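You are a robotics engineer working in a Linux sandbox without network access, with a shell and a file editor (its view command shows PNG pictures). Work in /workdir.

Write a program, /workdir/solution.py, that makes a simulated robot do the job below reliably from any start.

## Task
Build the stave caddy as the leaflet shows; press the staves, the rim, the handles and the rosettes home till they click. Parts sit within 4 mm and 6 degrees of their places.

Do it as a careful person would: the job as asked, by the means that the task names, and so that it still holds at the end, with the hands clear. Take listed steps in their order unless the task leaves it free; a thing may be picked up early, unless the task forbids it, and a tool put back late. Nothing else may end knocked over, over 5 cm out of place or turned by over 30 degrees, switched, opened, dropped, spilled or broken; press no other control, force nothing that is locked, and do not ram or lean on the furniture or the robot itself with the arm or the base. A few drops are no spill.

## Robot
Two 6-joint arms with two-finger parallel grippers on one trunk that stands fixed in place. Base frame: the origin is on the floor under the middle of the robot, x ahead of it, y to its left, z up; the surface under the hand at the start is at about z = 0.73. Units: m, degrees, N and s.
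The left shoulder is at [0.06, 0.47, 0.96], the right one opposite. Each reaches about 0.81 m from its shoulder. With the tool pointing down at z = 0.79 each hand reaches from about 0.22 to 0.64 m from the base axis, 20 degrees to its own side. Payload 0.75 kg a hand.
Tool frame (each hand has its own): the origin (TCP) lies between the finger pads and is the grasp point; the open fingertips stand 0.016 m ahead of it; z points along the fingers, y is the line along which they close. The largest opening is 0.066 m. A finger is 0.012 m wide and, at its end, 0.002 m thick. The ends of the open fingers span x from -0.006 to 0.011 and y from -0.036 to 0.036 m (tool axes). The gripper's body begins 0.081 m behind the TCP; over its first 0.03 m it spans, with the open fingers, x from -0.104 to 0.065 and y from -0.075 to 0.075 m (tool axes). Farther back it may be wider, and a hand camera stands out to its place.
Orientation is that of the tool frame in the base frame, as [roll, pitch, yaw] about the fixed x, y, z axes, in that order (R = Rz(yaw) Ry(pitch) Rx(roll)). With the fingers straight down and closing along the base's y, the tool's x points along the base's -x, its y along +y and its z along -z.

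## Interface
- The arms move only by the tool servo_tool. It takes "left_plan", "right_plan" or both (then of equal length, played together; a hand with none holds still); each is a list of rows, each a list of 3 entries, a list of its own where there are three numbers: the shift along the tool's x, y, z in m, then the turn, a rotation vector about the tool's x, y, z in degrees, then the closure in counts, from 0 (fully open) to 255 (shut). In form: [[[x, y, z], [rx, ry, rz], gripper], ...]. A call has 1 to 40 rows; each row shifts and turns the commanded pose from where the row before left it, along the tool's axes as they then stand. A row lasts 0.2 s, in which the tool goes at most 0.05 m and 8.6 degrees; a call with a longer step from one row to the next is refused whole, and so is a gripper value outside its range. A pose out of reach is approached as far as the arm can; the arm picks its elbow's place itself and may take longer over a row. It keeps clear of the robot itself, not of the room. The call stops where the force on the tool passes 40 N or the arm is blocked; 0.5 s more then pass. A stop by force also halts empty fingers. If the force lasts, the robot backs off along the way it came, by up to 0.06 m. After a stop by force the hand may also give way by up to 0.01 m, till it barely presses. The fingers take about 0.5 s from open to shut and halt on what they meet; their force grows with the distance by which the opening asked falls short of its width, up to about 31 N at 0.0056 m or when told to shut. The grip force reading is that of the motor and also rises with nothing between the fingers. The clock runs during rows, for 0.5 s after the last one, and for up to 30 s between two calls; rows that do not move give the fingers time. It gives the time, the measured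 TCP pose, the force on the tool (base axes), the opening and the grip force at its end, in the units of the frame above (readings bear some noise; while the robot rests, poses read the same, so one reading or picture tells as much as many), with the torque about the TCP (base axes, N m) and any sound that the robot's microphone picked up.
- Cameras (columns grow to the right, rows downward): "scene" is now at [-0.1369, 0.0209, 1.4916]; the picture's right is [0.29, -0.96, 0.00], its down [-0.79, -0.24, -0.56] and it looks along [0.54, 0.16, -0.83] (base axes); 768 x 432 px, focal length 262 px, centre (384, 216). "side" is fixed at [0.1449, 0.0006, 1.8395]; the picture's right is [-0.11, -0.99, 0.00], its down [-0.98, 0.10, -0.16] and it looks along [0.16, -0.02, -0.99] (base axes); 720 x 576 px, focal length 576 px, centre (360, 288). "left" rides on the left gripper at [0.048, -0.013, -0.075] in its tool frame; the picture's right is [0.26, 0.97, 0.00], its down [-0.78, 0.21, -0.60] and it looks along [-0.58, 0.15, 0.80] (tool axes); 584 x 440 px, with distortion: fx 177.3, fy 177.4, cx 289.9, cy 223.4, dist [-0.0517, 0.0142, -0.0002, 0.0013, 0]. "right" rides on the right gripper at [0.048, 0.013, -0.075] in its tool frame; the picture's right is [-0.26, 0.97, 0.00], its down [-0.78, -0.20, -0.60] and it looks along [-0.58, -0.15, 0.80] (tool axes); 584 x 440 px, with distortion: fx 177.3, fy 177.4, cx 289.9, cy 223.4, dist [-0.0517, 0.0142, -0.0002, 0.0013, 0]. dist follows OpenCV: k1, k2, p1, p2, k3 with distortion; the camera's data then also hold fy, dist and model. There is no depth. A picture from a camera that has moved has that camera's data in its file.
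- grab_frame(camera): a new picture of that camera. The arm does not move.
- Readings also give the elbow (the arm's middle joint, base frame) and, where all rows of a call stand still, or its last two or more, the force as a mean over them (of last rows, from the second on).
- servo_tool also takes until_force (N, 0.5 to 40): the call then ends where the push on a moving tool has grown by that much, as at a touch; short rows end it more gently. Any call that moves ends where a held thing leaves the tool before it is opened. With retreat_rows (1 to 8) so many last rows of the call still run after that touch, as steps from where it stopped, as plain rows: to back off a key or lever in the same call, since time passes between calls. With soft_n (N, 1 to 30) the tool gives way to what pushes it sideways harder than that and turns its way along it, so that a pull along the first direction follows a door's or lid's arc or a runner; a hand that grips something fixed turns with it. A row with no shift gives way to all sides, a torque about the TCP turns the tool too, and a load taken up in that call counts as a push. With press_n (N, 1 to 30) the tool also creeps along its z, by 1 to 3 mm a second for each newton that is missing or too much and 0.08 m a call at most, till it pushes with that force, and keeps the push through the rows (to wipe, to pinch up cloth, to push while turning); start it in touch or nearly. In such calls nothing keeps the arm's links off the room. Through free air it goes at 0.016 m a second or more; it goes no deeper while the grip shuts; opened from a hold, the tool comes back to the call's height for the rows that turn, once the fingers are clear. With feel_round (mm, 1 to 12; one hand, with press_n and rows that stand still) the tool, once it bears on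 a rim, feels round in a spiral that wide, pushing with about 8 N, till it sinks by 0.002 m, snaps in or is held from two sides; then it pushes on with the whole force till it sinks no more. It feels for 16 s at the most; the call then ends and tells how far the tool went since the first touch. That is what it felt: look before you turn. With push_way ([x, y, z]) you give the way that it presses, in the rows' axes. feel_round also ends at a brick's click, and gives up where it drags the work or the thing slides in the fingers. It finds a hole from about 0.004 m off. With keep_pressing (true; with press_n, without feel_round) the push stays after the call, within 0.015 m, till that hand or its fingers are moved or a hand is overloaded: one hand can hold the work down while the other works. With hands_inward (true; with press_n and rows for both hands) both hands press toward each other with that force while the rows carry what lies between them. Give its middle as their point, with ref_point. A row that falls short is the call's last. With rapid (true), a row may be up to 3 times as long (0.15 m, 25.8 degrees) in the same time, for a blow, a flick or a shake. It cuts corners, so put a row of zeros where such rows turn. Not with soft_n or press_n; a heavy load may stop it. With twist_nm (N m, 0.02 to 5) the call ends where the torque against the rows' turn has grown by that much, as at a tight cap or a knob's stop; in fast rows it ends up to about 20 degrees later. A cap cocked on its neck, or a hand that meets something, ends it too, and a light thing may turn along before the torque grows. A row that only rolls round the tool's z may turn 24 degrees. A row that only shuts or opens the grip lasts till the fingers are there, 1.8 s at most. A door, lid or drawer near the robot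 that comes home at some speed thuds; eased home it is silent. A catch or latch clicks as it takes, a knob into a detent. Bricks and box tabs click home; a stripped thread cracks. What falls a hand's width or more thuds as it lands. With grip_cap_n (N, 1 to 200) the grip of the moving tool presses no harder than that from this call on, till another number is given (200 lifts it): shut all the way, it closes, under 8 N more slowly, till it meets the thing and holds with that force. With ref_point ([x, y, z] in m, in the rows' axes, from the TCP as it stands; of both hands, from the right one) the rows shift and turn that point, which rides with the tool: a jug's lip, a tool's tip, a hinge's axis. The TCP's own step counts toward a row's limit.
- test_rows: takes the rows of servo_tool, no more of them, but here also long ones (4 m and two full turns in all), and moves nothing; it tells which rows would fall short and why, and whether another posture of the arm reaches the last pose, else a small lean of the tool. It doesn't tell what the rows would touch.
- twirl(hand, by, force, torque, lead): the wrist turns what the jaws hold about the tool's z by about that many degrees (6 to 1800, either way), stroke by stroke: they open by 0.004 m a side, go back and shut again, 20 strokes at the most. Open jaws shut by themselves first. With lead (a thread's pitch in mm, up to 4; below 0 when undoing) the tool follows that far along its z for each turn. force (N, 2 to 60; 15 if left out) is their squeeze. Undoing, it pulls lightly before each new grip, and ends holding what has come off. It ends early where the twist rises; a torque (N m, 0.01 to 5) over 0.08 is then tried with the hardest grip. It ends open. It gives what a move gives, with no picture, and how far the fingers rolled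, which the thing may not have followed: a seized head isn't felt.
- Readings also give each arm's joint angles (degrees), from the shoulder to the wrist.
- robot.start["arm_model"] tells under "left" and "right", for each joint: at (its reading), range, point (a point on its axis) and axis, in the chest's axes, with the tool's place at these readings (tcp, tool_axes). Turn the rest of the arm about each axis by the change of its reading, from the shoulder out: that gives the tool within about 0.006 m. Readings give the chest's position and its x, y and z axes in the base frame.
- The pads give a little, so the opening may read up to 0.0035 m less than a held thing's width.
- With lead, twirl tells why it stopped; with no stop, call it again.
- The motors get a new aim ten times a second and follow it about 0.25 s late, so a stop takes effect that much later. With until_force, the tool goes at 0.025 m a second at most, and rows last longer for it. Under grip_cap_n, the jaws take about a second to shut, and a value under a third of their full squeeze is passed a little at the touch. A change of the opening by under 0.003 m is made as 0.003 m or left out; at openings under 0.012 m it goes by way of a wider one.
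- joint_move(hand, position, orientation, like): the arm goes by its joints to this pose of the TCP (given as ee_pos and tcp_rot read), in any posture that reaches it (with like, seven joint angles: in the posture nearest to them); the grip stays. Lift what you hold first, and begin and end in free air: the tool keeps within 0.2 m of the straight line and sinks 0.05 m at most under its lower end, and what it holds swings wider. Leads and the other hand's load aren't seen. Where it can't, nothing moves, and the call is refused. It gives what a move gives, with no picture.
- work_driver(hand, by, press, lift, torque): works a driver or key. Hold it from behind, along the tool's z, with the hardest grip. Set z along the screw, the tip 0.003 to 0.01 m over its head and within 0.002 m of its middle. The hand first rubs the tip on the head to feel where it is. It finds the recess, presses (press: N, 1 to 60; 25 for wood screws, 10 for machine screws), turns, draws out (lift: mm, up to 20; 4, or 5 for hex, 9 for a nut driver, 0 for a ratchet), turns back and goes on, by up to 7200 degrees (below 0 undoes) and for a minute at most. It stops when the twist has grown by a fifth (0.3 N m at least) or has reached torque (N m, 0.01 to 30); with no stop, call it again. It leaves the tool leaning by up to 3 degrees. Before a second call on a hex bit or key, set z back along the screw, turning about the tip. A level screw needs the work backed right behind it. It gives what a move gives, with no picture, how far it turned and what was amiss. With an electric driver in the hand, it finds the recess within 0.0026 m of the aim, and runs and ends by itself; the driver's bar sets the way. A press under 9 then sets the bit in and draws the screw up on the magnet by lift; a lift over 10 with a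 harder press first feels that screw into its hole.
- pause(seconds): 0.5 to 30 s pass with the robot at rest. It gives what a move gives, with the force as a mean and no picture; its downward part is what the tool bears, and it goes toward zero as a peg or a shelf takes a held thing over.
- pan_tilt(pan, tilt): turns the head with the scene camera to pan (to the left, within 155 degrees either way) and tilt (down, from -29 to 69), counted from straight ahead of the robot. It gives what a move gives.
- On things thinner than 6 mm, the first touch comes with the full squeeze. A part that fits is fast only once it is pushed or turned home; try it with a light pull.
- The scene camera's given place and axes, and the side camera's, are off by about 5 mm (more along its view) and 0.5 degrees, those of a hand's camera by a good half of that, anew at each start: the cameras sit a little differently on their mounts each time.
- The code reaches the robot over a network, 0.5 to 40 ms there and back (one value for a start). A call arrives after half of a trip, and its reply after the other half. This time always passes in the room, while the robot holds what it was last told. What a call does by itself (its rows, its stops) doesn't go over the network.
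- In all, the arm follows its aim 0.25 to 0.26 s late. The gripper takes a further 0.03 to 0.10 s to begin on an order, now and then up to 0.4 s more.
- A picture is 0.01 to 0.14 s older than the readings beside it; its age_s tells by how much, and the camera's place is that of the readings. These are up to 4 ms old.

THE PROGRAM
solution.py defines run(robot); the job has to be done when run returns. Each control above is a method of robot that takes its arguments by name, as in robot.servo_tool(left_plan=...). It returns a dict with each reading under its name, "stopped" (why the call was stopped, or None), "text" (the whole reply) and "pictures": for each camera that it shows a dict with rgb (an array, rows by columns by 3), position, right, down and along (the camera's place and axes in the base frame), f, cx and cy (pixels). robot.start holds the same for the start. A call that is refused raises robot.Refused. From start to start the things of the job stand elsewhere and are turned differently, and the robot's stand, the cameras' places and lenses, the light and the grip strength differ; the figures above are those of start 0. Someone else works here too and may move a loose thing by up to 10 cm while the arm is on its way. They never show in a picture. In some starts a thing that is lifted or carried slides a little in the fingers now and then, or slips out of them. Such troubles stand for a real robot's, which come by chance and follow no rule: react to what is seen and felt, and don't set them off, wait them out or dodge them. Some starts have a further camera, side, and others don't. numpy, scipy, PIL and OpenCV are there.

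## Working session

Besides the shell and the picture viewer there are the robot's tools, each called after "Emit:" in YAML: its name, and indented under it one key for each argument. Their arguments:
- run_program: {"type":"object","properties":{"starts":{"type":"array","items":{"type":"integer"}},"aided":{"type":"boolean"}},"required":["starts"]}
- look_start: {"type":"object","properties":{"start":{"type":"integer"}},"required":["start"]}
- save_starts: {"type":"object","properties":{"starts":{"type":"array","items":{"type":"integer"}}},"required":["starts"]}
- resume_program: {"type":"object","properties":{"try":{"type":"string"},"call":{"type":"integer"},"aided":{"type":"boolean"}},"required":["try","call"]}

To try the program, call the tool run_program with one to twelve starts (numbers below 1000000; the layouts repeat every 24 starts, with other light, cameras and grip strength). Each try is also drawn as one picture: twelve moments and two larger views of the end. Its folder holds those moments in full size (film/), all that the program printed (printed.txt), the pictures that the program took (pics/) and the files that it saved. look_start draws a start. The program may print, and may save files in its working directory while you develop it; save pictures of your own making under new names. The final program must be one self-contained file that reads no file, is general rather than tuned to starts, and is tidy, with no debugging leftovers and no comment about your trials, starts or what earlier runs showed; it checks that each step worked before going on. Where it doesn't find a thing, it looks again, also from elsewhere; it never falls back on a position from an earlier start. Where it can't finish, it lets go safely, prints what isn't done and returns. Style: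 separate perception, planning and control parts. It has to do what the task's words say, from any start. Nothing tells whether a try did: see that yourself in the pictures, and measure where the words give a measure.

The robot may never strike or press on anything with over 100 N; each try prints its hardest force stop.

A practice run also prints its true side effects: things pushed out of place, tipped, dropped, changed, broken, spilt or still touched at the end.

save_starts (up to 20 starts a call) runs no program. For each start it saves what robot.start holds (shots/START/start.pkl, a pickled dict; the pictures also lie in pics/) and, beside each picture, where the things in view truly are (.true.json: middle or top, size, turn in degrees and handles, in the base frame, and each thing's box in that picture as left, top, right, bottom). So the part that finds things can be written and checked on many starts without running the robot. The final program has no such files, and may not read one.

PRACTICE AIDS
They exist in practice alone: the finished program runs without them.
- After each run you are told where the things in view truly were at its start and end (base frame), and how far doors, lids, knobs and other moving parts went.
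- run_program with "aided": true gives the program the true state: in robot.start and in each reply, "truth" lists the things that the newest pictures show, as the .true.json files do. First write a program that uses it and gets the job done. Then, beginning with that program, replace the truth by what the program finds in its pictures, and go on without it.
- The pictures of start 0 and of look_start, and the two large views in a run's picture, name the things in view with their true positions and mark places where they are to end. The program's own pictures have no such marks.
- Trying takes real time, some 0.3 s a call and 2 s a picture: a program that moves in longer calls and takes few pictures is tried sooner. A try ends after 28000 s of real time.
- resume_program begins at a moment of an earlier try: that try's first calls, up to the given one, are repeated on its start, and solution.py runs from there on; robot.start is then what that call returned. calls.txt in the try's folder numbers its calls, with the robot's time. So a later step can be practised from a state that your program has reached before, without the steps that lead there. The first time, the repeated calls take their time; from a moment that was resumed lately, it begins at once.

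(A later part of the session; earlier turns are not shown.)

Emit:
run_program:
  starts: [312,313,314,315,316,317,318,319,320,321,322,323]

```text
start 312: the program ran to its end; ended at 1346 s after 753 calls; force stops 0; side effects: none; picture: runs/097_start312/film.png
truly, at the start (base frame, m): drilled caddy base middle [0.343, 0.019, 0.739], turned -5.0 degrees; lining pad middle [0.28, -0.36, 0.745], turned -90.0 degrees; plaited band middle [0.466, 0.233, 0.747], turned -86.0 degrees; plaited band middle [0.296, 0.382, 0.747], turned -86.0 degrees; plaited band middle [0.456, 0.393, 0.747], turned -86.0 degrees; plaited band middle [0.307, 0.223, 0.747], turned -86.0 degrees; wooden stave middle [0.475, -0.175, 0.786], turned -90.0 degrees; wooden stave middle [0.475, -0.225, 0.786], turned -90.0 degrees; wooden stave middle [0.475, -0.275, 0.786], turned -90.0 degrees; wooden stave middle [0.475, -0.325, 0.786], turned -90.0 degrees; wooden stave middle [0.475, -0.375, 0.786], turned -90.0 degrees; wooden stave middle [0.52, -0.175, 0.786], turned -90.0 degrees; wooden stave middle [0.52, -0.225, 0.786], turned -90.0 degrees; wooden stave middle [0.52, -0.275, 0.786], turned -90.0 degrees; wooden stave middle [0.52, -0.325, 0.786], turned -90.0 degrees; wooden stave middle [0.52, -0.375, 0.786], turned -90.0 degrees
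truly, at the end (base frame, m): drilled caddy base middle [0.3, -0.024, 0.739], turned -13.0 degrees; lining pad middle [0.301, -0.024, 0.755], turned 167.0 degrees; plaited band middle [0.3, -0.025, 0.757], turned -13.0 degrees; plaited band middle [0.301, -0.025, 0.775], turned -13.0 degrees; plaited band middle [0.3, -0.025, 0.793], turned -13.0 degrees; plaited band middle [0.3, -0.024, 0.811], turned -14.0 degrees; wooden stave middle [0.344, 0.005, 0.784], turned -71.0 degrees; wooden stave middle [0.309, 0.013, 0.784], turned -58.0 degrees; wooden stave middle [0.357, -0.019, 0.784], turned -38.0 degrees; wooden stave middle [0.274, 0.021, 0.784], turned -41.0 degrees; wooden stave middle [0.252, 0.006, 0.784], turned -41.0 degrees; wooden stave middle [0.349, -0.054, 0.784], turned -78.0 degrees; wooden stave middle [0.327, -0.069, 0.784], turned -61.0 degrees; wooden stave middle [0.244, -0.029, 0.784], turned -35.0 degrees; wooden stave middle [0.292, -0.061, 0.784], turned -43.0 degrees; wooden stave middle [0.257, -0.053, 0.784], turned -28.0 degrees
The caddy is built.

start 313: the program ran to its end; ended at 1484 s after 822 calls; force stops 1, the hardest at 40 N; side effects: none; picture: runs/097_start313/film.png
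truly, at the start (base frame, m): drilled caddy base middle [0.292, 0.07, 0.739], turned -88.0 degrees; lining pad middle [0.211, -0.334, 0.745], turned -157.0 degrees; plaited band middle [0.438, 0.236, 0.747], turned 107.0 degrees; plaited band middle [0.24, 0.413, 0.747], turned 176.0 degrees; plaited band middle [0.42, 0.445, 0.747], turned -90.0 degrees; plaited band middle [0.28, 0.247, 0.747], turned -116.0 degrees; wooden stave middle [0.425, -0.125, 0.786], turned -90.0 degrees; wooden stave middle [0.425, -0.175, 0.786], turned -90.0 degrees; wooden stave middle [0.425, -0.225, 0.786], turned -90.0 degrees; wooden stave middle [0.425, -0.275, 0.786], turned -90.0 degrees; wooden stave middle [0.425, -0.325, 0.786], turned -90.0 degrees; wooden stave middle [0.47, -0.125, 0.786], turned -90.0 degrees; wooden stave middle [0.47, -0.175, 0.786], turned -90.0 degrees; wooden stave middle [0.47, -0.225, 0.786], turned -90.0 degrees; wooden stave middle [0.47, -0.275, 0.786], turned -90.0 degrees; wooden stave middle [0.47, -0.325, 0.786], turned -90.0 degrees
truly, at the end (base frame, m): drilled caddy base middle [0.302, 0.004, 0.739], turned -20.0 degrees; lining pad middle [0.303, 0.003, 0.755], turned 160.0 degrees; plaited band middle [0.301, 0.003, 0.757], turned 160.0 degrees; plaited band middle [0.3, 0.004, 0.775], turned 159.0 degrees; plaited band middle [0.302, 0.002, 0.793], turned -20.0 degrees; plaited band middle [0.301, 0.002, 0.811], turned -20.0 degrees; wooden stave middle [0.348, 0.027, 0.784], turned -77.0 degrees; wooden stave middle [0.315, 0.039, 0.784], turned -70.0 degrees; wooden stave middle [0.281, 0.052, 0.784], turned -57.0 degrees; wooden stave middle [0.358, 0.002, 0.784], turned -46.0 degrees; wooden stave middle [0.257, 0.039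, 0.784], turned -36.0 degrees; wooden stave middle [0.346, -0.032, 0.784], turned -75.0 degrees; wooden stave middle [0.245, 0.005, 0.784], turned -56.0 degrees; wooden stave middle [0.322, -0.045, 0.784], turned -75.0 degrees; wooden stave middle [0.289, -0.032, 0.784], turned -44.0 degrees; wooden stave middle [0.255, -0.02, 0.784], turned -40.0 degrees
The caddy is built.

start 314: the program ran to its end; ended at 1440 s after 787 calls; force stops 0; side effects: none; picture: runs/097_start314/film.png
truly, at the start (base frame, m): drilled caddy base middle [0.368, 0.042, 0.739], turned -63.0 degrees; lining pad middle [0.304, -0.406, 0.745], turned -87.0 degrees; plaited band middle [0.449, 0.229, 0.747], turned -91.0 degrees; plaited band middle [0.291, 0.391, 0.747], turned -91.0 degrees; plaited band middle [0.451, 0.389, 0.747], turned -91.0 degrees; plaited band middle [0.289, 0.231, 0.747], turned -91.0 degrees; wooden stave middle [0.469, -0.171, 0.786], turned -93.0 degrees; wooden stave middle [0.466, -0.221, 0.786], turned -93.0 degrees; wooden stave middle [0.464, -0.271, 0.786], turned -93.0 degrees; wooden stave middle [0.461, -0.321, 0.786], turned -93.0 degrees; wooden stave middle [0.458, -0.371, 0.786], turned -93.0 degrees; wooden stave middle [0.514, -0.173, 0.786], turned -93.0 degrees; wooden stave middle [0.511, -0.223, 0.786], turned -93.0 degrees; wooden stave middle [0.509, -0.273, 0.786], turned -93.0 degrees; wooden stave middle [0.506, -0.323, 0.786], turned -93.0 degrees; wooden stave middle [0.503, -0.373, 0.786], turned -93.0 degrees
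truly, at the end (base frame, m): drilled caddy base middle [0.312, -0.031, 0.739], turned -10.0 degrees; lining pad middle [0.311, -0.032, 0.755], turned 169.0 degrees; plaited band middle [0.312, -0.031, 0.757], turned -10.0 degrees; plaited band middle [0.313, -0.032, 0.775], turned -10.0 degrees; plaited band middle [0.312, -0.032, 0.793], turned -11.0 degrees; plaited band middle [0.311, -0.032, 0.811], turned -11.0 degrees; wooden stave middle [0.355, 0.0, 0.784], turned -86.0 degrees; wooden stave middle [0.369, -0.023, 0.784], turned -54.0 degrees; wooden stave middle [0.319, 0.007, 0.784], turned -56.0 degrees; wooden stave middle [0.284, 0.013, 0.784], turned -41.0 degrees; wooden stave middle [0.362, -0.058, 0.784], turned -55.0 degrees; wooden stave middle [0.263, -0.003, 0.784], turned -62.0 degrees; wooden stave middle [0.341, -0.074, 0.784], turned -76.0 degrees; wooden stave middle [0.256, -0.038, 0.784], turned -41.0 degrees; wooden stave middle [0.305, -0.068, 0.784], turned -53.0 degrees; wooden stave middle [0.27, -0.061, 0.784], turned -38.0 degrees
The caddy is built.

start 315: the program ran to its end; ended at 3268 s after 1816 calls; force stops 0; side effects: none; picture: runs/097_start315/film.png
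truly, at the start (base frame, m): drilled caddy base middle [0.406, 0.079, 0.739], turned 166.0 degrees; lining pad middle [0.273, -0.352, 0.745], turned -129.0 degrees; plaited band middle [0.449, 0.246, 0.747], turned -78.0 degrees; plaited band middle [0.291, 0.429, 0.747], turned -84.0 degrees; plaited band middle [0.524, 0.453, 0.747], turned -90.0 degrees; plaited band middle [0.307, 0.27, 0.747], turned -84.0 degrees; wooden stave middle [0.482, -0.12, 0.786], turned -91.0 degrees; wooden stave middle [0.48, -0.17, 0.786], turned -91.0 degrees; wooden stave middle [0.479, -0.22, 0.786], turned -91.0 degrees; wooden stave middle [0.478, -0.27, 0.786], turned -91.0 degrees; wooden stave middle [0.477, -0.32, 0.786], turned -91.0 degrees; wooden stave middle [0.527, -0.122, 0.786], turned -91.0 degrees; wooden stave middle [0.525, -0.172, 0.786], turned -91.0 degrees; wooden stave middle [0.524, -0.221, 0.786], turned -91.0 degrees; wooden stave middle [0.523, -0.271, 0.786], turned -91.0 degrees; wooden stave middle [0.522, -0.321, 0.786], turned -91.0 degrees
truly, at the end (base frame, m): drilled caddy base middle [0.311, 0.012, 0.739], turned 165.0 degrees; lining pad middle [0.311, 0.011, 0.755], turned 165.0 degrees; plaited band middle [0.311, 0.012, 0.757], turned -15.0 degrees; plaited band middle [0.311, 0.012, 0.775], turned -15.0 degrees; plaited band middle [0.31, 0.011, 0.793], turned -14.0 degrees; plaited band middle [0.311, 0.011, 0.811], turned -15.0 degrees; wooden stave middle [0.356, 0.04, 0.784], turned -78.0 degrees; wooden stave middle [0.321, 0.049, 0.784], turned -72.0 degrees; wooden stave middle [0.368, 0.016, 0.784], turned -48.0 degrees; wooden stave middle [0.286, 0.058, 0.784], turned -29.0 degrees; wooden stave middle [0.264, 0.043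, 0.784], turned -40.0 degrees; wooden stave middle [0.359, -0.019, 0.784], turned -79.0 degrees; wooden stave middle [0.337, -0.034, 0.784], turned -75.0 degrees; wooden stave middle [0.255, 0.008, 0.784], turned -60.0 degrees; wooden stave middle [0.302, -0.025, 0.784], turned -44.0 degrees; wooden stave middle [0.267, -0.016, 0.784], turned -33.0 degrees
Stopped, as it does not come to sit right. Not done: the rosettes.

start 316: the program ran to its end; ended at 1808 s after 981 calls; force stops 0; side effects: none; picture: runs/097_start316/film.png
truly, at the start (base frame, m): drilled caddy base middle [0.461, 0.054, 0.739], turned -151.0 degrees; lining pad middle [0.392, -0.372, 0.745], turned 45.0 degrees; plaited band middle [0.577, 0.27, 0.747], turned 144.0 degrees; plaited band middle [0.413, 0.43, 0.747], turned 171.0 degrees; plaited band middle [0.57, 0.445, 0.747], turned -90.0 degrees; plaited band middle [0.376, 0.266, 0.747], turned 41.0 degrees; wooden stave middle [0.558, -0.146, 0.786], turned -90.0 degrees; wooden stave middle [0.559, -0.196, 0.786], turned -90.0 degrees; wooden stave middle [0.559, -0.246, 0.786], turned -90.0 degrees; wooden stave middle [0.559, -0.296, 0.786], turned -90.0 degrees; wooden stave middle [0.559, -0.346, 0.786], turned -90.0 degrees; wooden stave middle [0.603, -0.146, 0.786], turned -90.0 degrees; wooden stave middle [0.604, -0.196, 0.786], turned -90.0 degrees; wooden stave middle [0.604, -0.246, 0.786], turned -90.0 degrees; wooden stave middle [0.604, -0.296, 0.786], turned -90.0 degrees; wooden stave middle [0.604, -0.346, 0.786], turned -90.0 degrees
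truly, at the end (base frame, m): drilled caddy base middle [0.354, -0.011, 0.739], turned 172.0 degrees; lining pad middle [0.352, -0.012, 0.755], turned -8.0 degrees; plaited band middle [0.354, -0.012, 0.757], turned 171.0 degrees; plaited band middle [0.354, -0.012, 0.775], turned 171.0 degrees; plaited band middle [0.355, -0.012, 0.793], turned 172.0 degrees; plaited band middle [0.353, -0.011, 0.811], turned -9.0 degrees; wooden stave middle [0.395, 0.021, 0.784], turned -71.0 degrees; wooden stave middle [0.41, -0.002, 0.784], turned -34.0 degrees; wooden stave middle [0.359, 0.026, 0.784], turned -34.0 degrees; wooden stave middle [0.324, 0.032, 0.784], turned -42.0 degrees; wooden stave middle [0.404, -0.037, 0.784], turned -61.0 degrees; wooden stave middle [0.303, 0.014, 0.784], turned -63.0 degrees; wooden stave middle [0.384, -0.054, 0.784], turned -51.0 degrees; wooden stave middle [0.348, -0.049, 0.784], turned -49.0 degrees; wooden stave middle [0.297, -0.021, 0.784], turned -44.0 degrees; wooden stave middle [0.312, -0.044, 0.784], turned -29.0 degrees
The caddy is built.

start 317: the program ran to its end; ended at 1497 s after 802 calls; force stops 0; side effects: none; picture: runs/097_start317/film.png
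truly, at the start (base frame, m): drilled caddy base middle [0.561, -0.004, 0.739], turned -110.0 degrees; lining pad middle [0.371, -0.382, 0.745], turned -24.0 degrees; plaited band middle [0.579, 0.173, 0.747], turned 85.0 degrees; plaited band middle [0.395, 0.389, 0.747], turned -89.0 degrees; plaited band middle [0.546, 0.363, 0.747], turned -111.0 degrees; plaited band middle [0.376, 0.197, 0.747], turned -136.0 degrees; wooden stave middle [0.575, -0.175, 0.786], turned -90.0 degrees; wooden stave middle [0.575, -0.225, 0.786], turned -90.0 degrees; wooden stave middle [0.575, -0.275, 0.786], turned -90.0 degrees; wooden stave middle [0.575, -0.325, 0.786], turned -90.0 degrees; wooden stave middle [0.575, -0.375, 0.786], turned -90.0 degrees; wooden stave middle [0.62, -0.175, 0.786], turned -90.0 degrees; wooden stave middle [0.62, -0.225, 0.786], turned -90.0 degrees; wooden stave middle [0.62, -0.275, 0.786], turned -90.0 degrees; wooden stave middle [0.62, -0.325, 0.786], turned -90.0 degrees; wooden stave middle [0.62, -0.375, 0.786], turned -90.0 degrees
truly, at the end (base frame, m): drilled caddy base middle [0.364, -0.034, 0.739], turned 167.0 degrees; lining pad middle [0.364, -0.037, 0.755], turned -13.0 degrees; plaited band middle [0.365, -0.036, 0.757], turned -13.0 degrees; plaited band middle [0.365, -0.036, 0.775], turned -14.0 degrees; plaited band middle [0.364, -0.036, 0.793], turned 167.0 degrees; plaited band middle [0.364, -0.036, 0.811], turned 167.0 degrees; wooden stave middle [0.408, -0.006, 0.784], turned -63.0 degrees; wooden stave middle [0.421, -0.029, 0.784], turned -38.0 degrees; wooden stave middle [0.373, 0.003, 0.784], turned -50.0 degrees; wooden stave middle [0.337, 0.011, 0.784], turned -50.0 degrees; wooden stave middle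 [0.413, -0.064, 0.784], turned -57.0 degrees; wooden stave middle [0.315, -0.005, 0.784], turned -54.0 degrees; wooden stave middle [0.391, -0.08, 0.784], turned -46.0 degrees; wooden stave middle [0.356, -0.071, 0.784], turned -50.0 degrees; wooden stave middle [0.307, -0.04, 0.784], turned -45.0 degrees; wooden stave middle [0.32, -0.063, 0.784], turned -31.0 degrees
The caddy is built.

start 318: the program ran to its end; ended at 1630 s after 882 calls; force stops 0; side effects: none; picture: runs/097_start318/film.png
truly, at the start (base frame, m): drilled caddy base middle [0.468, 0.02, 0.739], turned -149.0 degrees; lining pad middle [0.33, -0.36, 0.745], turned -90.0 degrees; plaited band middle [0.539, 0.218, 0.747], turned -88.0 degrees; plaited band middle [0.33, 0.407, 0.747], turned 7.0 degrees; plaited band middle [0.536, 0.387, 0.747], turned -94.0 degrees; plaited band middle [0.366, 0.228, 0.747], turned -176.0 degrees; wooden stave middle [0.525, -0.175, 0.786], turned -90.0 degrees; wooden stave middle [0.525, -0.225, 0.786], turned -90.0 degrees; wooden stave middle [0.525, -0.275, 0.786], turned -90.0 degrees; wooden stave middle [0.525, -0.325, 0.786], turned -90.0 degrees; wooden stave middle [0.525, -0.375, 0.786], turned -90.0 degrees; wooden stave middle [0.57, -0.175, 0.786], turned -90.0 degrees; wooden stave middle [0.57, -0.225, 0.786], turned -90.0 degrees; wooden stave middle [0.57, -0.275, 0.786], turned -90.0 degrees; wooden stave middle [0.57, -0.325, 0.786], turned -90.0 degrees; wooden stave middle [0.57, -0.375, 0.786], turned -90.0 degrees
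truly, at the end (base frame, m): drilled caddy base middle [0.307, -0.019, 0.739], turned 170.0 degrees; lining pad middle [0.306, -0.022, 0.755], turned 170.0 degrees; plaited band middle [0.308, -0.021, 0.757], turned 170.0 degrees; plaited band middle [0.307, -0.021, 0.775], turned -10.0 degrees; plaited band middle [0.307, -0.021, 0.793], turned -10.0 degrees; plaited band middle [0.307, -0.02, 0.811], turned 170.0 degrees; wooden stave middle [0.349, 0.012, 0.784], turned -68.0 degrees; wooden stave middle [0.313, 0.018, 0.784], turned -51.0 degrees; wooden stave middle [0.363, -0.011, 0.784], turned -24.0 degrees; wooden stave middle [0.278, 0.024, 0.784], turned -43.0 degrees; wooden stave middle [0.257, 0.008, 0.784], turned -38.0 degrees; wooden stave middle [0.357, -0.047, 0.784], turned -60.0 degrees; wooden stave middle [0.335, -0.063, 0.784], turned -41.0 degrees; wooden stave middle [0.25, -0.028, 0.784], turned -40.0 degrees; wooden stave middle [0.3, -0.057, 0.784], turned -45.0 degrees; wooden stave middle [0.264, -0.05, 0.784], turned -24.0 degrees
The caddy is built.

start 319: the program ran to its end; ended at 1492 s after 802 calls; force stops 0; side effects: none; picture: runs/097_start319/film.png
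truly, at the start (base frame, m): drilled caddy base middle [0.408, -0.051, 0.739], turned 32.0 degrees; lining pad middle [0.335, -0.446, 0.745], turned -83.0 degrees; plaited band middle [0.509, 0.211, 0.747], turned -87.0 degrees; plaited band middle [0.367, 0.328, 0.747], turned -76.0 degrees; plaited band middle [0.533, 0.394, 0.747], turned -3.0 degrees; plaited band middle [0.364, 0.166, 0.747], turned -168.0 degrees; wooden stave middle [0.508, -0.24, 0.786], turned -83.0 degrees; wooden stave middle [0.513, -0.289, 0.786], turned -83.0 degrees; wooden stave middle [0.519, -0.339, 0.786], turned -83.0 degrees; wooden stave middle [0.525, -0.389, 0.786], turned -83.0 degrees; wooden stave middle [0.531, -0.438, 0.786], turned -83.0 degrees; wooden stave middle [0.552, -0.234, 0.786], turned -83.0 degrees; wooden stave middle [0.558, -0.284, 0.786], turned -83.0 degrees; wooden stave middle [0.564, -0.334, 0.786], turned -83.0 degrees; wooden stave middle [0.57, -0.383, 0.786], turned -83.0 degrees; wooden stave middle [0.575, -0.433, 0.786], turned -83.0 degrees
truly, at the end (base frame, m): drilled caddy base middle [0.303, -0.019, 0.739], turned -12.0 degrees; lining pad middle [0.304, -0.02, 0.755], turned -12.0 degrees; plaited band middle [0.303, -0.02, 0.757], turned 168.0 degrees; plaited band middle [0.302, -0.02, 0.775], turned -12.0 degrees; plaited band middle [0.302, -0.02, 0.793], turned -12.0 degrees; plaited band middle [0.304, -0.021, 0.811], turned 168.0 degrees; wooden stave middle [0.346, 0.011, 0.784], turned -47.0 degrees; wooden stave middle [0.311, 0.018, 0.784], turned -40.0 degrees; wooden stave middle [0.36, -0.012, 0.784], turned -25.0 degrees; wooden stave middle [0.275, 0.025, 0.784], turned -32.0 degrees; wooden stave middle [0.254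, 0.01, 0.784], turned -7.0 degrees; wooden stave middle [0.352, -0.047, 0.784], turned -68.0 degrees; wooden stave middle [0.331, -0.063, 0.784], turned -48.0 degrees; wooden stave middle [0.247, -0.026, 0.784], turned -41.0 degrees; wooden stave middle [0.295, -0.056, 0.784], turned -36.0 degrees; wooden stave middle [0.26, -0.049, 0.784], turned -3.0 degrees
The caddy is built.

start 320: the program ran to its end; ended at 1339 s after 739 calls; force stops 0; side effects: none; picture: runs/097_start320/film.png
truly, at the start (base frame, m): drilled caddy base middle [0.434, 0.072, 0.739], turned -26.0 degrees; lining pad middle [0.269, -0.34, 0.745], turned -3.0 degrees; plaited band middle [0.475, 0.274, 0.747], turned -59.0 degrees; plaited band middle [0.315, 0.457, 0.747], turned -90.0 degrees; plaited band middle [0.475, 0.456, 0.747], turned -90.0 degrees; plaited band middle [0.288, 0.254, 0.747], turned -154.0 degrees; wooden stave middle [0.467, -0.115, 0.786], turned -90.0 degrees; wooden stave middle [0.467, -0.165, 0.786], turned -90.0 degrees; wooden stave middle [0.467, -0.215, 0.786], turned -90.0 degrees; wooden stave middle [0.466, -0.265, 0.786], turned -90.0 degrees; wooden stave middle [0.466, -0.315, 0.786], turned -90.0 degrees; wooden stave middle [0.512, -0.116, 0.786], turned -90.0 degrees; wooden stave middle [0.512, -0.166, 0.786], turned -90.0 degrees; wooden stave middle [0.512, -0.216, 0.786], turned -90.0 degrees; wooden stave middle [0.511, -0.266, 0.786], turned -90.0 degrees; wooden stave middle [0.511, -0.316, 0.786], turned -90.0 degrees
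truly, at the end (base frame, m): drilled caddy base middle [0.313, 0.017, 0.739], turned -17.0 degrees; lining pad middle [0.314, 0.017, 0.755], turned -18.0 degrees; plaited band middle [0.314, 0.017, 0.757], turned -17.0 degrees; plaited band middle [0.314, 0.017, 0.775], turned -17.0 degrees; plaited band middle [0.313, 0.018, 0.793], turned -17.0 degrees; plaited band middle [0.314, 0.018, 0.811], turned -17.0 degrees; wooden stave middle [0.359, 0.043, 0.784], turned -75.0 degrees; wooden stave middle [0.325, 0.054, 0.784], turned -67.0 degrees; wooden stave middle [0.29, 0.064, 0.784], turned -55.0 degrees; wooden stave middle [0.37, 0.019, 0.784], turned -36.0 degrees; wooden stave middle [0.267, 0.051, 0.784], turned -40.0 degrees; wooden stave middle [0.36, -0.016, 0.784], turned -80.0 degrees; wooden stave middle [0.257, 0.016, 0.784], turned -55.0 degrees; wooden stave middle [0.337, -0.03, 0.784], turned -63.0 degrees; wooden stave middle [0.302, -0.019, 0.784], turned -51.0 degrees; wooden stave middle [0.268, -0.008, 0.784], turned -33.0 degrees
The caddy is built.

start 321: the program ran to its end; ended at 1442 s after 786 calls; force stops 0; side effects: none; picture: runs/097_start321/film.png
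truly, at the start (base frame, m): drilled caddy base middle [0.533, -0.029, 0.739], turned 114.0 degrees; lining pad middle [0.444, -0.457, 0.745], turned -168.0 degrees; plaited band middle [0.595, 0.216, 0.747], turned -89.0 degrees; plaited band middle [0.46, 0.34, 0.747], turned 3.0 degrees; plaited band middle [0.613, 0.393, 0.747], turned -177.0 degrees; plaited band middle [0.452, 0.201, 0.747], turned 87.0 degrees; wooden stave middle [0.625, -0.225, 0.786], turned -90.0 degrees; wooden stave middle [0.625, -0.275, 0.786], turned -90.0 degrees; wooden stave middle [0.625, -0.325, 0.786], turned -90.0 degrees; wooden stave middle [0.625, -0.375, 0.786], turned -90.0 degrees; wooden stave middle [0.625, -0.425, 0.786], turned -90.0 degrees; wooden stave middle [0.67, -0.225, 0.786], turned -90.0 degrees; wooden stave middle [0.67, -0.275, 0.786], turned -90.0 degrees; wooden stave middle [0.67, -0.325, 0.786], turned -90.0 degrees; wooden stave middle [0.67, -0.375, 0.786], turned -90.0 degrees; wooden stave middle [0.67, -0.425, 0.786], turned -90.0 degrees
truly, at the end (base frame, m): drilled caddy base middle [0.406, -0.037, 0.739], turned 163.0 degrees; lining pad middle [0.406, -0.038, 0.755], turned 163.0 degrees; plaited band middle [0.406, -0.039, 0.757], turned 163.0 degrees; plaited band middle [0.404, -0.038, 0.775], turned 163.0 degrees; plaited band middle [0.405, -0.039, 0.793], turned 163.0 degrees; plaited band middle [0.405, -0.039, 0.811], turned 163.0 degrees; wooden stave middle [0.451, -0.012, 0.784], turned -57.0 degrees; wooden stave middle [0.463, -0.036, 0.784], turned -33.0 degrees; wooden stave middle [0.417, -0.001, 0.784], turned -55.0 degrees; wooden stave middle [0.382, 0.009, 0.784], turned -50.0 degrees; wooden stave middle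 [0.452, -0.07, 0.784], turned -52.0 degrees; wooden stave middle [0.359, -0.004, 0.784], turned -50.0 degrees; wooden stave middle [0.429, -0.084, 0.784], turned -61.0 degrees; wooden stave middle [0.349, -0.039, 0.784], turned -46.0 degrees; wooden stave middle [0.395, -0.074, 0.784], turned -46.0 degrees; wooden stave middle [0.36, -0.063, 0.784], turned -7.0 degrees
The caddy is built.

start 322: the program ran to its end; ended at 1663 s after 952 calls; force stops 0; side effects: none; picture: runs/097_start322/film.png
truly, at the start (base frame, m): drilled caddy base middle [0.48, 0.038, 0.739], turned 35.0 degrees; lining pad middle [0.324, -0.313, 0.745], turned -87.0 degrees; plaited band middle [0.524, 0.275, 0.747], turned -88.0 degrees; plaited band middle [0.358, 0.428, 0.747], turned -88.0 degrees; plaited band middle [0.518, 0.435, 0.747], turned -88.0 degrees; plaited band middle [0.364, 0.268, 0.747], turned -88.0 degrees; wooden stave middle [0.508, -0.117, 0.786], turned -87.0 degrees; wooden stave middle [0.511, -0.167, 0.786], turned -87.0 degrees; wooden stave middle [0.514, -0.217, 0.786], turned -87.0 degrees; wooden stave middle [0.516, -0.267, 0.786], turned -87.0 degrees; wooden stave middle [0.519, -0.317, 0.786], turned -87.0 degrees; wooden stave middle [0.553, -0.115, 0.786], turned -87.0 degrees; wooden stave middle [0.556, -0.165, 0.786], turned -87.0 degrees; wooden stave middle [0.559, -0.215, 0.786], turned -87.0 degrees; wooden stave middle [0.561, -0.265, 0.786], turned -87.0 degrees; wooden stave middle [0.564, -0.315, 0.786], turned -87.0 degrees
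truly, at the end (base frame, m): drilled caddy base middle [0.312, 0.003, 0.739], turned -5.0 degrees; lining pad middle [0.312, 0.004, 0.755], turned 174.0 degrees; plaited band middle [0.311, 0.002, 0.757], turned -5.0 degrees; plaited band middle [0.312, 0.003, 0.775], turned -6.0 degrees; plaited band middle [0.312, 0.002, 0.793], turned -5.0 degrees; plaited band middle [0.312, 0.002, 0.811], turned -5.0 degrees; wooden stave middle [0.351, 0.038, 0.784], turned -76.0 degrees; wooden stave middle [0.367, 0.016, 0.784], turned -65.0 degrees; wooden stave middle [0.315, 0.041, 0.784], turned -45.0 degrees; wooden stave middle [0.279, 0.045, 0.784], turned -37.0 degrees; wooden stave middle [0.364, -0.02, 0.784], turned -54.0 degrees; wooden stave middle [0.26, 0.026, 0.784], turned -59.0 degrees; wooden stave middle [0.344, -0.038, 0.784], turned -43.0 degrees; wooden stave middle [0.308, -0.034, 0.784], turned -37.0 degrees; wooden stave middle [0.256, -0.009, 0.784], turned -39.0 degrees; wooden stave middle [0.272, -0.031, 0.784], turned -28.0 degrees
The caddy is built.

start 323: the program ran to its end; ended at 1388 s after 764 calls; force stops 0; side effects: none; picture: runs/097_start323/film.png
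truly, at the start (base frame, m): drilled caddy base middle [0.36, -0.018, 0.739], turned -160.0 degrees; lining pad middle [0.211, -0.399, 0.745], turned -164.0 degrees; plaited band middle [0.422, 0.179, 0.747], turned -4.0 degrees; plaited band middle [0.227, 0.376, 0.747], turned -169.0 degrees; plaited band middle [0.498, 0.382, 0.747], turned 5.0 degrees; plaited band middle [0.273, 0.213, 0.747], turned -76.0 degrees; wooden stave middle [0.425, -0.196, 0.786], turned -91.0 degrees; wooden stave middle [0.424, -0.246, 0.786], turned -91.0 degrees; wooden stave middle [0.423, -0.296, 0.786], turned -91.0 degrees; wooden stave middle [0.423, -0.346, 0.786], turned -91.0 degrees; wooden stave middle [0.422, -0.396, 0.786], turned -91.0 degrees; wooden stave middle [0.47, -0.197, 0.786], turned -91.0 degrees; wooden stave middle [0.469, -0.247, 0.786], turned -91.0 degrees; wooden stave middle [0.468, -0.297, 0.786], turned -91.0 degrees; wooden stave middle [0.468, -0.347, 0.786], turned -91.0 degrees; wooden stave middle [0.467, -0.397, 0.786], turned -91.0 degrees
truly, at the end (base frame, m): drilled caddy base middle [0.302, -0.026, 0.739], turned 169.0 degrees; lining pad middle [0.303, -0.027, 0.755], turned 169.0 degrees; plaited band middle [0.303, -0.025, 0.757], turned -10.0 degrees; plaited band middle [0.302, -0.026, 0.775], turned -10.0 degrees; plaited band middle [0.303, -0.026, 0.793], turned -10.0 degrees; plaited band middle [0.301, -0.026, 0.811], turned -10.0 degrees; wooden stave middle [0.345, 0.005, 0.784], turned -79.0 degrees; wooden stave middle [0.359, -0.018, 0.784], turned -40.0 degrees; wooden stave middle [0.309, 0.012, 0.784], turned -51.0 degrees; wooden stave middle [0.274, 0.018, 0.784], turned -40.0 degrees; wooden stave middle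 [0.352, -0.053, 0.784], turned -44.0 degrees; wooden stave middle [0.252, 0.002, 0.784], turned -61.0 degrees; wooden stave middle [0.331, -0.07, 0.784], turned -64.0 degrees; wooden stave middle [0.246, -0.034, 0.784], turned -40.0 degrees; wooden stave middle [0.295, -0.063, 0.784], turned -44.0 degrees; wooden stave middle [0.26, -0.057, 0.784], turned -22.0 degrees
The caddy is built.
```

```bash
cd /workdir; ls runs | tail -14; ls runs/097_start315; cat runs/097_start315/printed.txt; cmp solution.py dev/tidy_097.py && echo same; wc solution.py
```

```text
096_start299
096_start305
097_start312
097_start313
097_start314
097_start315
097_start316
097_start317
097_start318
097_start319
097_start320
097_start321
097_start322
097_start323
calls.txt
film
film.png
pics
printed.txt
solution.py
Stopped, as it does not come to sit right. Not done: the rosettes.
same
  3208  20020 162418 solution.py
```

View /workdir/runs/097_start315/film.png

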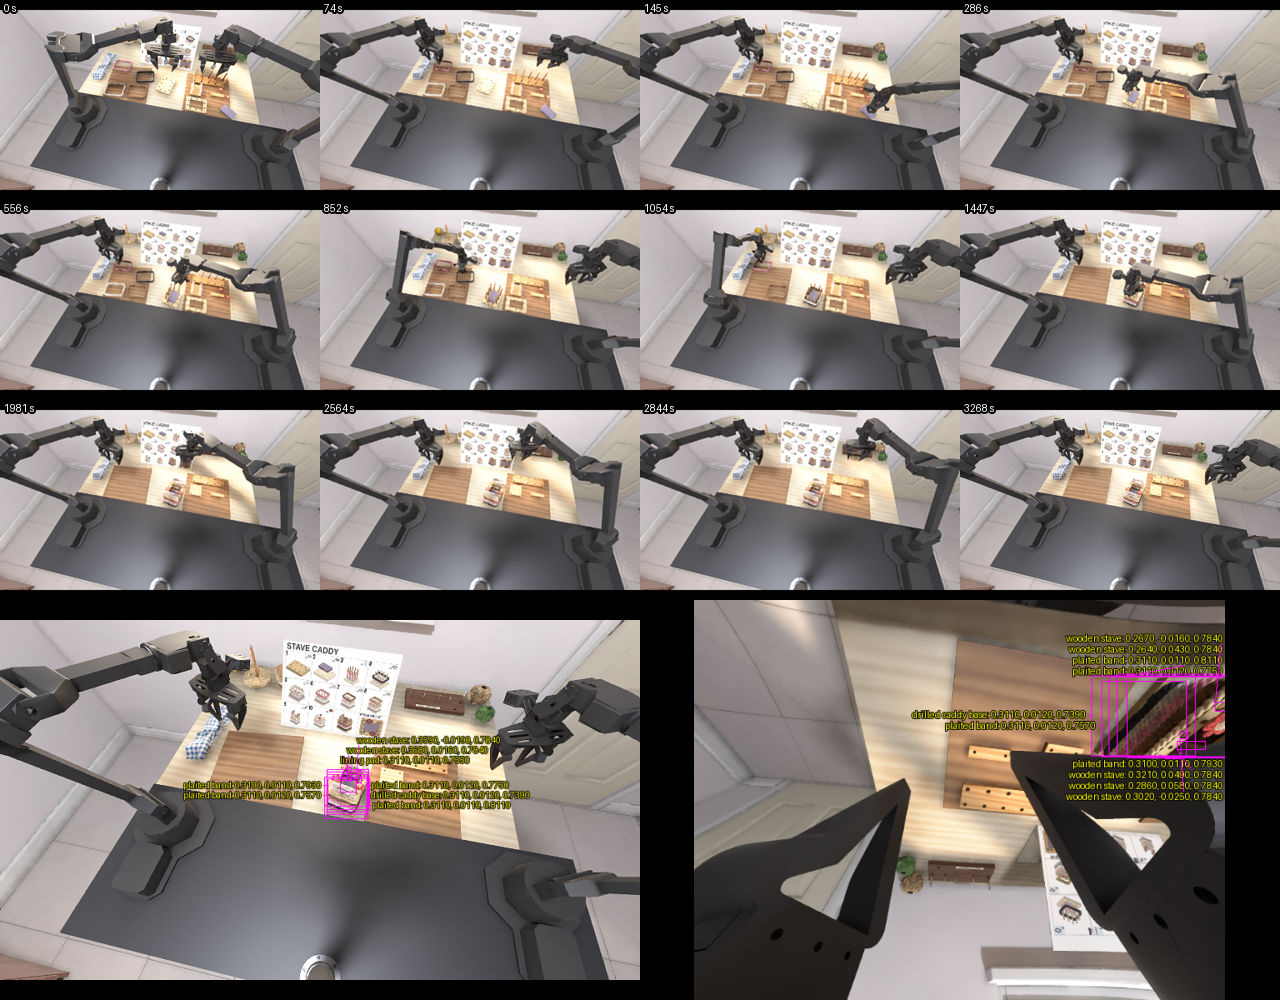

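```bash
cd /workdir; cat dev/src/82_top.py
```

```text
    # The rim

    def fit_on_rim(self):
        self.persist(self.right, self.take_rim, self.put_rim, self.rim_sits)
        self.rimmed = True

    def take_rim(self, arm):
        rim, blocks = self.seek_rim(), self.tray_blocks() + self.caddy_blocks() + [Block(pose(), (1, 1), TABLE - 3 * MM)]
        _, grip, rim, _ = best_transfer(arm.chain, rim_grips(), 0.04, (either_way(rim), blocks, 0.1),
                                        (either_way(self.rim_seat()), [], 0.05))
        note("rim grip", rim[:3, 3] / MM, tilt_of(rim), 180 - tilt_of(grip), grip[:3, 3] / MM, ease(arm.chain, rim @ grip, 0.04, blocks, 0.1))
        arm.travel(shifted(rim @ grip, 0.05 * rim[:3, 2]), max(self.floor, rim[2, 3] + 0.08), 0.05)
        seen, backing = fit_rim(arm.look(), rim, (6, 6, 3, 1, 1, 3))
        note("rim again", (seen - rim)[:3, 3] / MM, tilt_of(seen), backing)
        if backing < 0.5:
            raise Trouble("the rim is no longer where it was")
        self.close_on(arm, self.reach_for(arm, seen, grip, 0.04, 0.014 * rim[:3, 2]), RIM_BODY)
        self.lift_clear(arm)

    def put_rim(self, arm):
        hand = inverse(arm.load)
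        aside = pose((-0.04 * hand[:3, 0] - 2.1 * hand[:3, 3]) * [1, 1, 0])
        seat = easiest(arm.chain, [seat @ hand for seat in either_way(self.rim_seat())], arm.width) @ arm.load
        view = self.hover(arm, [shifted(seat, 0.04 * UP) @ aside])
        load, backing = fit_load(view, arm.tool, arm.load, rim_outline)
        if backing < 0.5:
            self.put_back(arm)
            raise Trouble("the rim is not to be seen in the fingers")
        arm.load = load
        self.confirm_caddy(arm, arm.past_load(view))
        tool = turned_like(self.rim_seat(RIM_THICKNESS), seat) @ inverse(load)
        arm.move(shifted(tool, 0.025 * UP), shifted(tool, 0.005 * UP))
        self.push_home(arm, tool, load[:3, 3], 4.5 * MM, 0.036)
        arm.rise(0.035)

    def rim_sits(self, arm):
        """Whether the rim is on the staves; if it has not clicked yet, both fingertips press it home."""
        for _ in range(3):
            arm.closure = 0
            view = self.look_at(arm, self.rim_seat()[:3, 3], 0.16) or arm.look()
            guesses = [self.rim_seat(), self.rim_seat(6 * MM)] + rim_guesses(view, self.rim_seat()[:2, 3], 0.2, STAVE_TOP)
            rim, backing = max((fit_rim(view, guess, (4, 4, 4, 2, 2, 2)) for guess in guesses), key=lambda fit: fit[1])
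            note("rim on", (rim - self.rim_seat())[:3, 3] / MM, tilt_of(rim), backing, self.clicked)
            if backing < 0.6 or rim[2, 3] > STAVE_TOP + 9 * MM or tilt_of(rim) > 5:
                return False
            self.places["base"] = turned_like(levelled(rim, BASE_TOP), self.places["base"])
            if self.clicked:
                return True
            plans = [(grip_at(rim[:3, 3], rim[:3, :3] @ hand_down(yaw, lean), lowest_corner(lean)), lean)
                     for yaw in (0, 180) for lean in range(-24, 41, 8)]
            tool, lean = max(plans, key=lambda plan: ease(arm.chain, plan[0], OPEN, lift=0.03) - abs(plan[1]) / 100)
            arm.travel(shifted(tool, 8 * MM * UP), self.floor, OPEN)
            arm.settle(shifted(tool, 6 * MM * UP), lowest_corner(lean), within=MM)
            arm.move(shifted(tool, -2 * MM * UP), stride=0.003, free=False)
            if not self.clicked:
                arm.press(tool, lowest_corner(lean), 31, STAVE_TOP - 6 * MM)
            arm.rise(0.03)
        return self.clicked or rim[2, 3] < STAVE_TOP + 2 * MM

    # The handles

    def fit_on_handles(self):
        for self.seat in sorted(HANDLE_SEATS, key=lambda seat: -(self.rim_seat() @ seat)[0, 3]):
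            self.persist(self.right, self.take_handle, self.put_handle, self.handle_sits)
            self.handles.append(self.seat)
            self.on_rim.append(apply(self.seat, HANDLE_BODY))
            checkpoint(self, "handle")

    def take_handle(self, arm):
        """Takes a handle from its rack; fingers that shut off its middle would jerk the tray and tip the rosettes over."""
        handle = self.seek_handle()
        _, grip, handle, _ = best_transfer(arm.chain, handle_grips(), 0.03, (either_way(handle), [], 0.06),
                                           (either_way(self.rim_seat() @ self.seat), [], 0.06))
        note("handle grip", 180 - tilt_of(grip))
        arm.travel(shifted(handle @ grip, 0.055 * UP), self.floor, 0.03)
        self.reach_for(arm, handle, grip, 0.03, 0.045 * UP)
        shift, backing = sight_handle_rack(arm.look(), self.places["rack"])
        note("handle rack", shift / MM, backing)
        if backing > 0.5:
            handle, self.places["rack"] = shifted(handle, shift), shifted(self.places["rack"], shift)
        arm.settle(handle @ grip, within=0.7 * MM, tries=6)
        miss = apply(inverse(handle @ grip), arm.at(TCP))
        note("centred", miss / MM)
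        self.close_on(arm, grip @ pose(miss * [1, 0, 1]), [HANDLE_BODY])
        note("tray moved", sight_handle_rack(arm.look(), self.places["rack"])[0] / MM)
        arm.rise(0.01, stride=0.003)
        arm.rise(0.015)
        note("tray moved", sight_handle_rack(arm.look(), self.places["rack"])[0] / MM)

    def put_handle(self, arm):
        self.floor = TOP_HEIGHT
        view = self.hover(arm, either_way(self.rim_seat(0.06) @ self.seat))
        self.confirm_caddy(arm, arm.past_load(view))
        hovering = arm.tool @ arm.load
        arm.move(turned_like(self.rim_seat(0.06) @ self.seat, hovering) @ inverse(arm.load))
        arm.move(turned_like(self.rim_seat(0.018) @ self.seat, hovering) @ inverse(arm.load))
        close = arm.look()
        self.spot_caddy(arm.past_load(close))
        arm.load = sight_held_handle([view, close], arm.tool, arm.load)
        tool = turned_like(self.rim_seat(HANDLE_PEG) @ self.seat, hovering) @ inverse(arm.load)
        self.push_home(arm, tool, arm.load[:3, 3], 4 * MM, 0.026)
        arm.rise(0.055)

    def handle_sits(self, arm):
        return self.sits_on_rim(arm, apply(self.seat, (HANDLE_TOP + 4 * MM) * UP))

    def sits_on_rim(self, arm, top):
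        """Whether a part is home in the rim; if it has not clicked, the fingertips feel for its top and press it."""
        offered, self.offered, bore = self.offered, False, False
        for _ in range(3):
            if offered and not self.clicked:
                arm.closure = 0
                self.seek_caddy(arm)
                point = apply(self.rim_seat(), top)
                bore = self.tap_home(arm, point, point, self.caddy_blocks(), 9 * MM)
                note("tapped", self.clicked, bore)
        return offered and (self.clicked or bore)

    # The rosettes

    def fit_on_rosettes(self):
        for self.hole in ROSETTE_HOLES:
            self.persist(self.right, self.take_rosette, self.put_rosette, self.rosette_sits)
            self.on_rim.append(ROSETTE_BODY + self.hole - ROSETTE_PIN * UP)
            checkpoint(self, "rosette")

    def rosette_place(self, above):
        """The pose of a rosette whose pin ends so far above the mouth of its hole."""
        return self.rim_seat(above) @ pose(self.hole)

    def take_rosette(self, arm):
        """Takes a rosette; one on its face is turned over instead, and one that is hard to get at is laid down elsewhere."""
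        rosette = self.seek_rosette()
        blocks = self.tray_blocks() + self.caddy_blocks() + [Block(pose(), (1, 1), min(footing(rosette), TRAY))]
        self.rosettes.insert(0, rosette)
        starts, tilt = (level_ways(rosette), blocks, 0.06), tilt_of(rosette)
        if tilt > 90:
            grips, ends = prone_grips(), (upturned_places(self.spare_spots()), blocks, 0.06)
        else:
            grips, ends = rosette_grips(), (any_way(self.rosette_place(-ROSETTE_PIN)), self.caddy_blocks(), 0.06)
        easy, grip, start, end = best_transfer(arm.chain, grips, 0.042, starts, ends)
        note("rosette grip", easy, 180 - tilt_of(grip), 180 - tilt_of(start @ grip), 180 - tilt_of(end @ grip))
        if easy < 0 and tilt > 10:
            places = handy_places(arm.chain, rosette, self.spare_spots(), grips, 0.042, blocks)
            easier, *transfer = best_transfer(arm.chain, overhead_grips(tilt), 0.042, starts, (places, blocks, 0.06))
            note("rosette move", easier, transfer[2][:3, 3] / MM)
            if easier > easy + 0.1:
                self.move_rosette(arm, *transfer)
        if tilt > 90:
            self.move_rosette(arm, grip, start, end)
        self.pick_rosette(arm, start, grip)
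        self.rosettes.pop(0)

    def move_rosette(self, arm, grip, start, end):
        """Lays a rosette down at another pose, which ends this try."""
        self.pick_rosette(arm, start, grip)
        self.set_down(arm, end @ inverse(arm.load))
        self.rosettes[0] = end
        raise Trouble("the rosette had to be laid down anew")

    def pick_rosette(self, arm, rosette, grip):
        arm.travel(shifted(rosette @ grip, 0.035 * UP), self.floor, 0.05)
        face = apply(rosette, ROSETTE_FACE * UP)
        seen, likeness = fit_rosette([arm.look()], rosette)
        shift = apply(seen, ROSETTE_FACE * UP) - face
        note("rosette again", shift / MM, tilt_of(seen), likeness)
        if likeness < 0.25 or np.linalg.norm(shift) > 0.012 or abs(tilt_of(seen) - tilt_of(rosette)) > 10:
            raise Trouble("the rosette is no longer where it was")
        self.close_on(arm, self.reach_for(arm, shifted(rosette, shift), grip, 0.042, 0.014 * UP), [ROSETTE_BODY])
        if arm.width < 0.016:
            arm.grip(0.042)
            raise Trouble("the rosette has tipped in the fingers")
        arm.rise(0.03)

    def put_rosette(self, arm):
        tools = [place @ inverse(arm.load) for place in any_way(self.rosette_place(-ROSETTE_PIN))]
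        rotation = easiest(arm.chain, tools, 0.04, self.caddy_blocks())[:3, :3]

        def held_at(above):
            return grip_at(self.rosette_place(above)[:3, 3], rotation, arm.load[:3, 3])

        arm.travel(held_at(0.05), self.crossing(arm))
        self.confirm_caddy(arm, arm.past_load(arm.look()))
        arm.move(held_at(0.05), held_at(0.006))
        view = arm.look()
        self.spot_caddy(arm.past_load(view))
        load, backing = sight_held_rosette(view, arm.tool, arm.load)
        if backing < 0.45:
            self.put_back(arm)
            raise Trouble("the rosette is not to be seen in the fingers")
        arm.load = load
        self.sound_pin(arm, shifted(held_at(0), self.rim_seat()[:3, :3] @ (np.sign(self.hole) * (-8, 7, 0) * MM)))
        self.push_home(arm, held_at(0), arm.load[:3, 3], 3 * MM, 0.04)
        arm.rise(0.03)

    def sound_pin(self, arm, tool):
        """Sets the pin on the rim beside its hole; where it bears tells how far the rosette is along the camera's line of sight."""
        pin = arm.load[:3, 3]
        arm.move(shifted(tool, 7 * MM * UP))
        arm.settle(shifted(tool, 6 * MM * UP), pin, within=1.5 * MM, tries=2)
        arm.move(shifted(tool, -4 * MM * UP), stride=0.003, free=False)
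        arm.bear(tool, pin, 4)
        lower = np.clip(arm.at(pin)[2] - apply(tool, pin)[2] + 0.3 * MM, -5 * MM, 5 * MM)
        sight = unit(apply(arm.tool @ arm.load, ROSETTE_FACE * UP) - (arm.tool @ arm.chain.mount())[:3, 3])
        shift = sight * lower * -sight[2] / (sight[2] ** 2 + 0.12)
        note("sounded", (arm.at(pin) - apply(tool, pin)) / MM, arm.force, shift / MM)
        arm.relax()
        note("again", (sight_held_rosette(arm.look(), arm.tool, arm.load)[0] - arm.load)[:3, 3] / MM)
        arm.load = shifted(arm.load, np.array([*shift[:2], -lower]) @ arm.tool[:3, :3])
        arm.rise(0.008, stride=0.004)

    def rosette_sits(self, arm):
        return self.sits_on_rim(arm, self.hole + (HEART_TOP - ROSETTE_PIN + 3 * MM) * UP)

    def withdraw(self):
        """Sets down what is still held and takes both hands clear."""
        for arm, step in itertools.product((self.left, self.right), (self.back_off, self.put_back, self.park)):
            if step != self.put_back or arm.holds:
                with contextlib.suppress(Trouble, arm.robot.Refused):
                    step(arm)
```

```bash
cd /workdir/runs/097_start315; head -5 calls.txt; wc -l calls.txt; grep -n -i -E "click|thud|slip|left the|stopp" calls.txt | cut -c1-200 | head -60; ls pics | wc -l; ls film
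```

```text
1 1.7 s joint_move
2 3.1 s joint_move
3 6.7 s servo_tool
4 6.7 s grab_frame
5 8.6 s servo_tool
1816 calls.txt
1214
00_0s.png
01_74s.png
02_145s.png
03_286s.png
04_556s.png
05_852s.png
06_1054s.png
07_1447s.png
08_1981s.png
09_2564s.png
10_2844s.png
11_3268s.png
```

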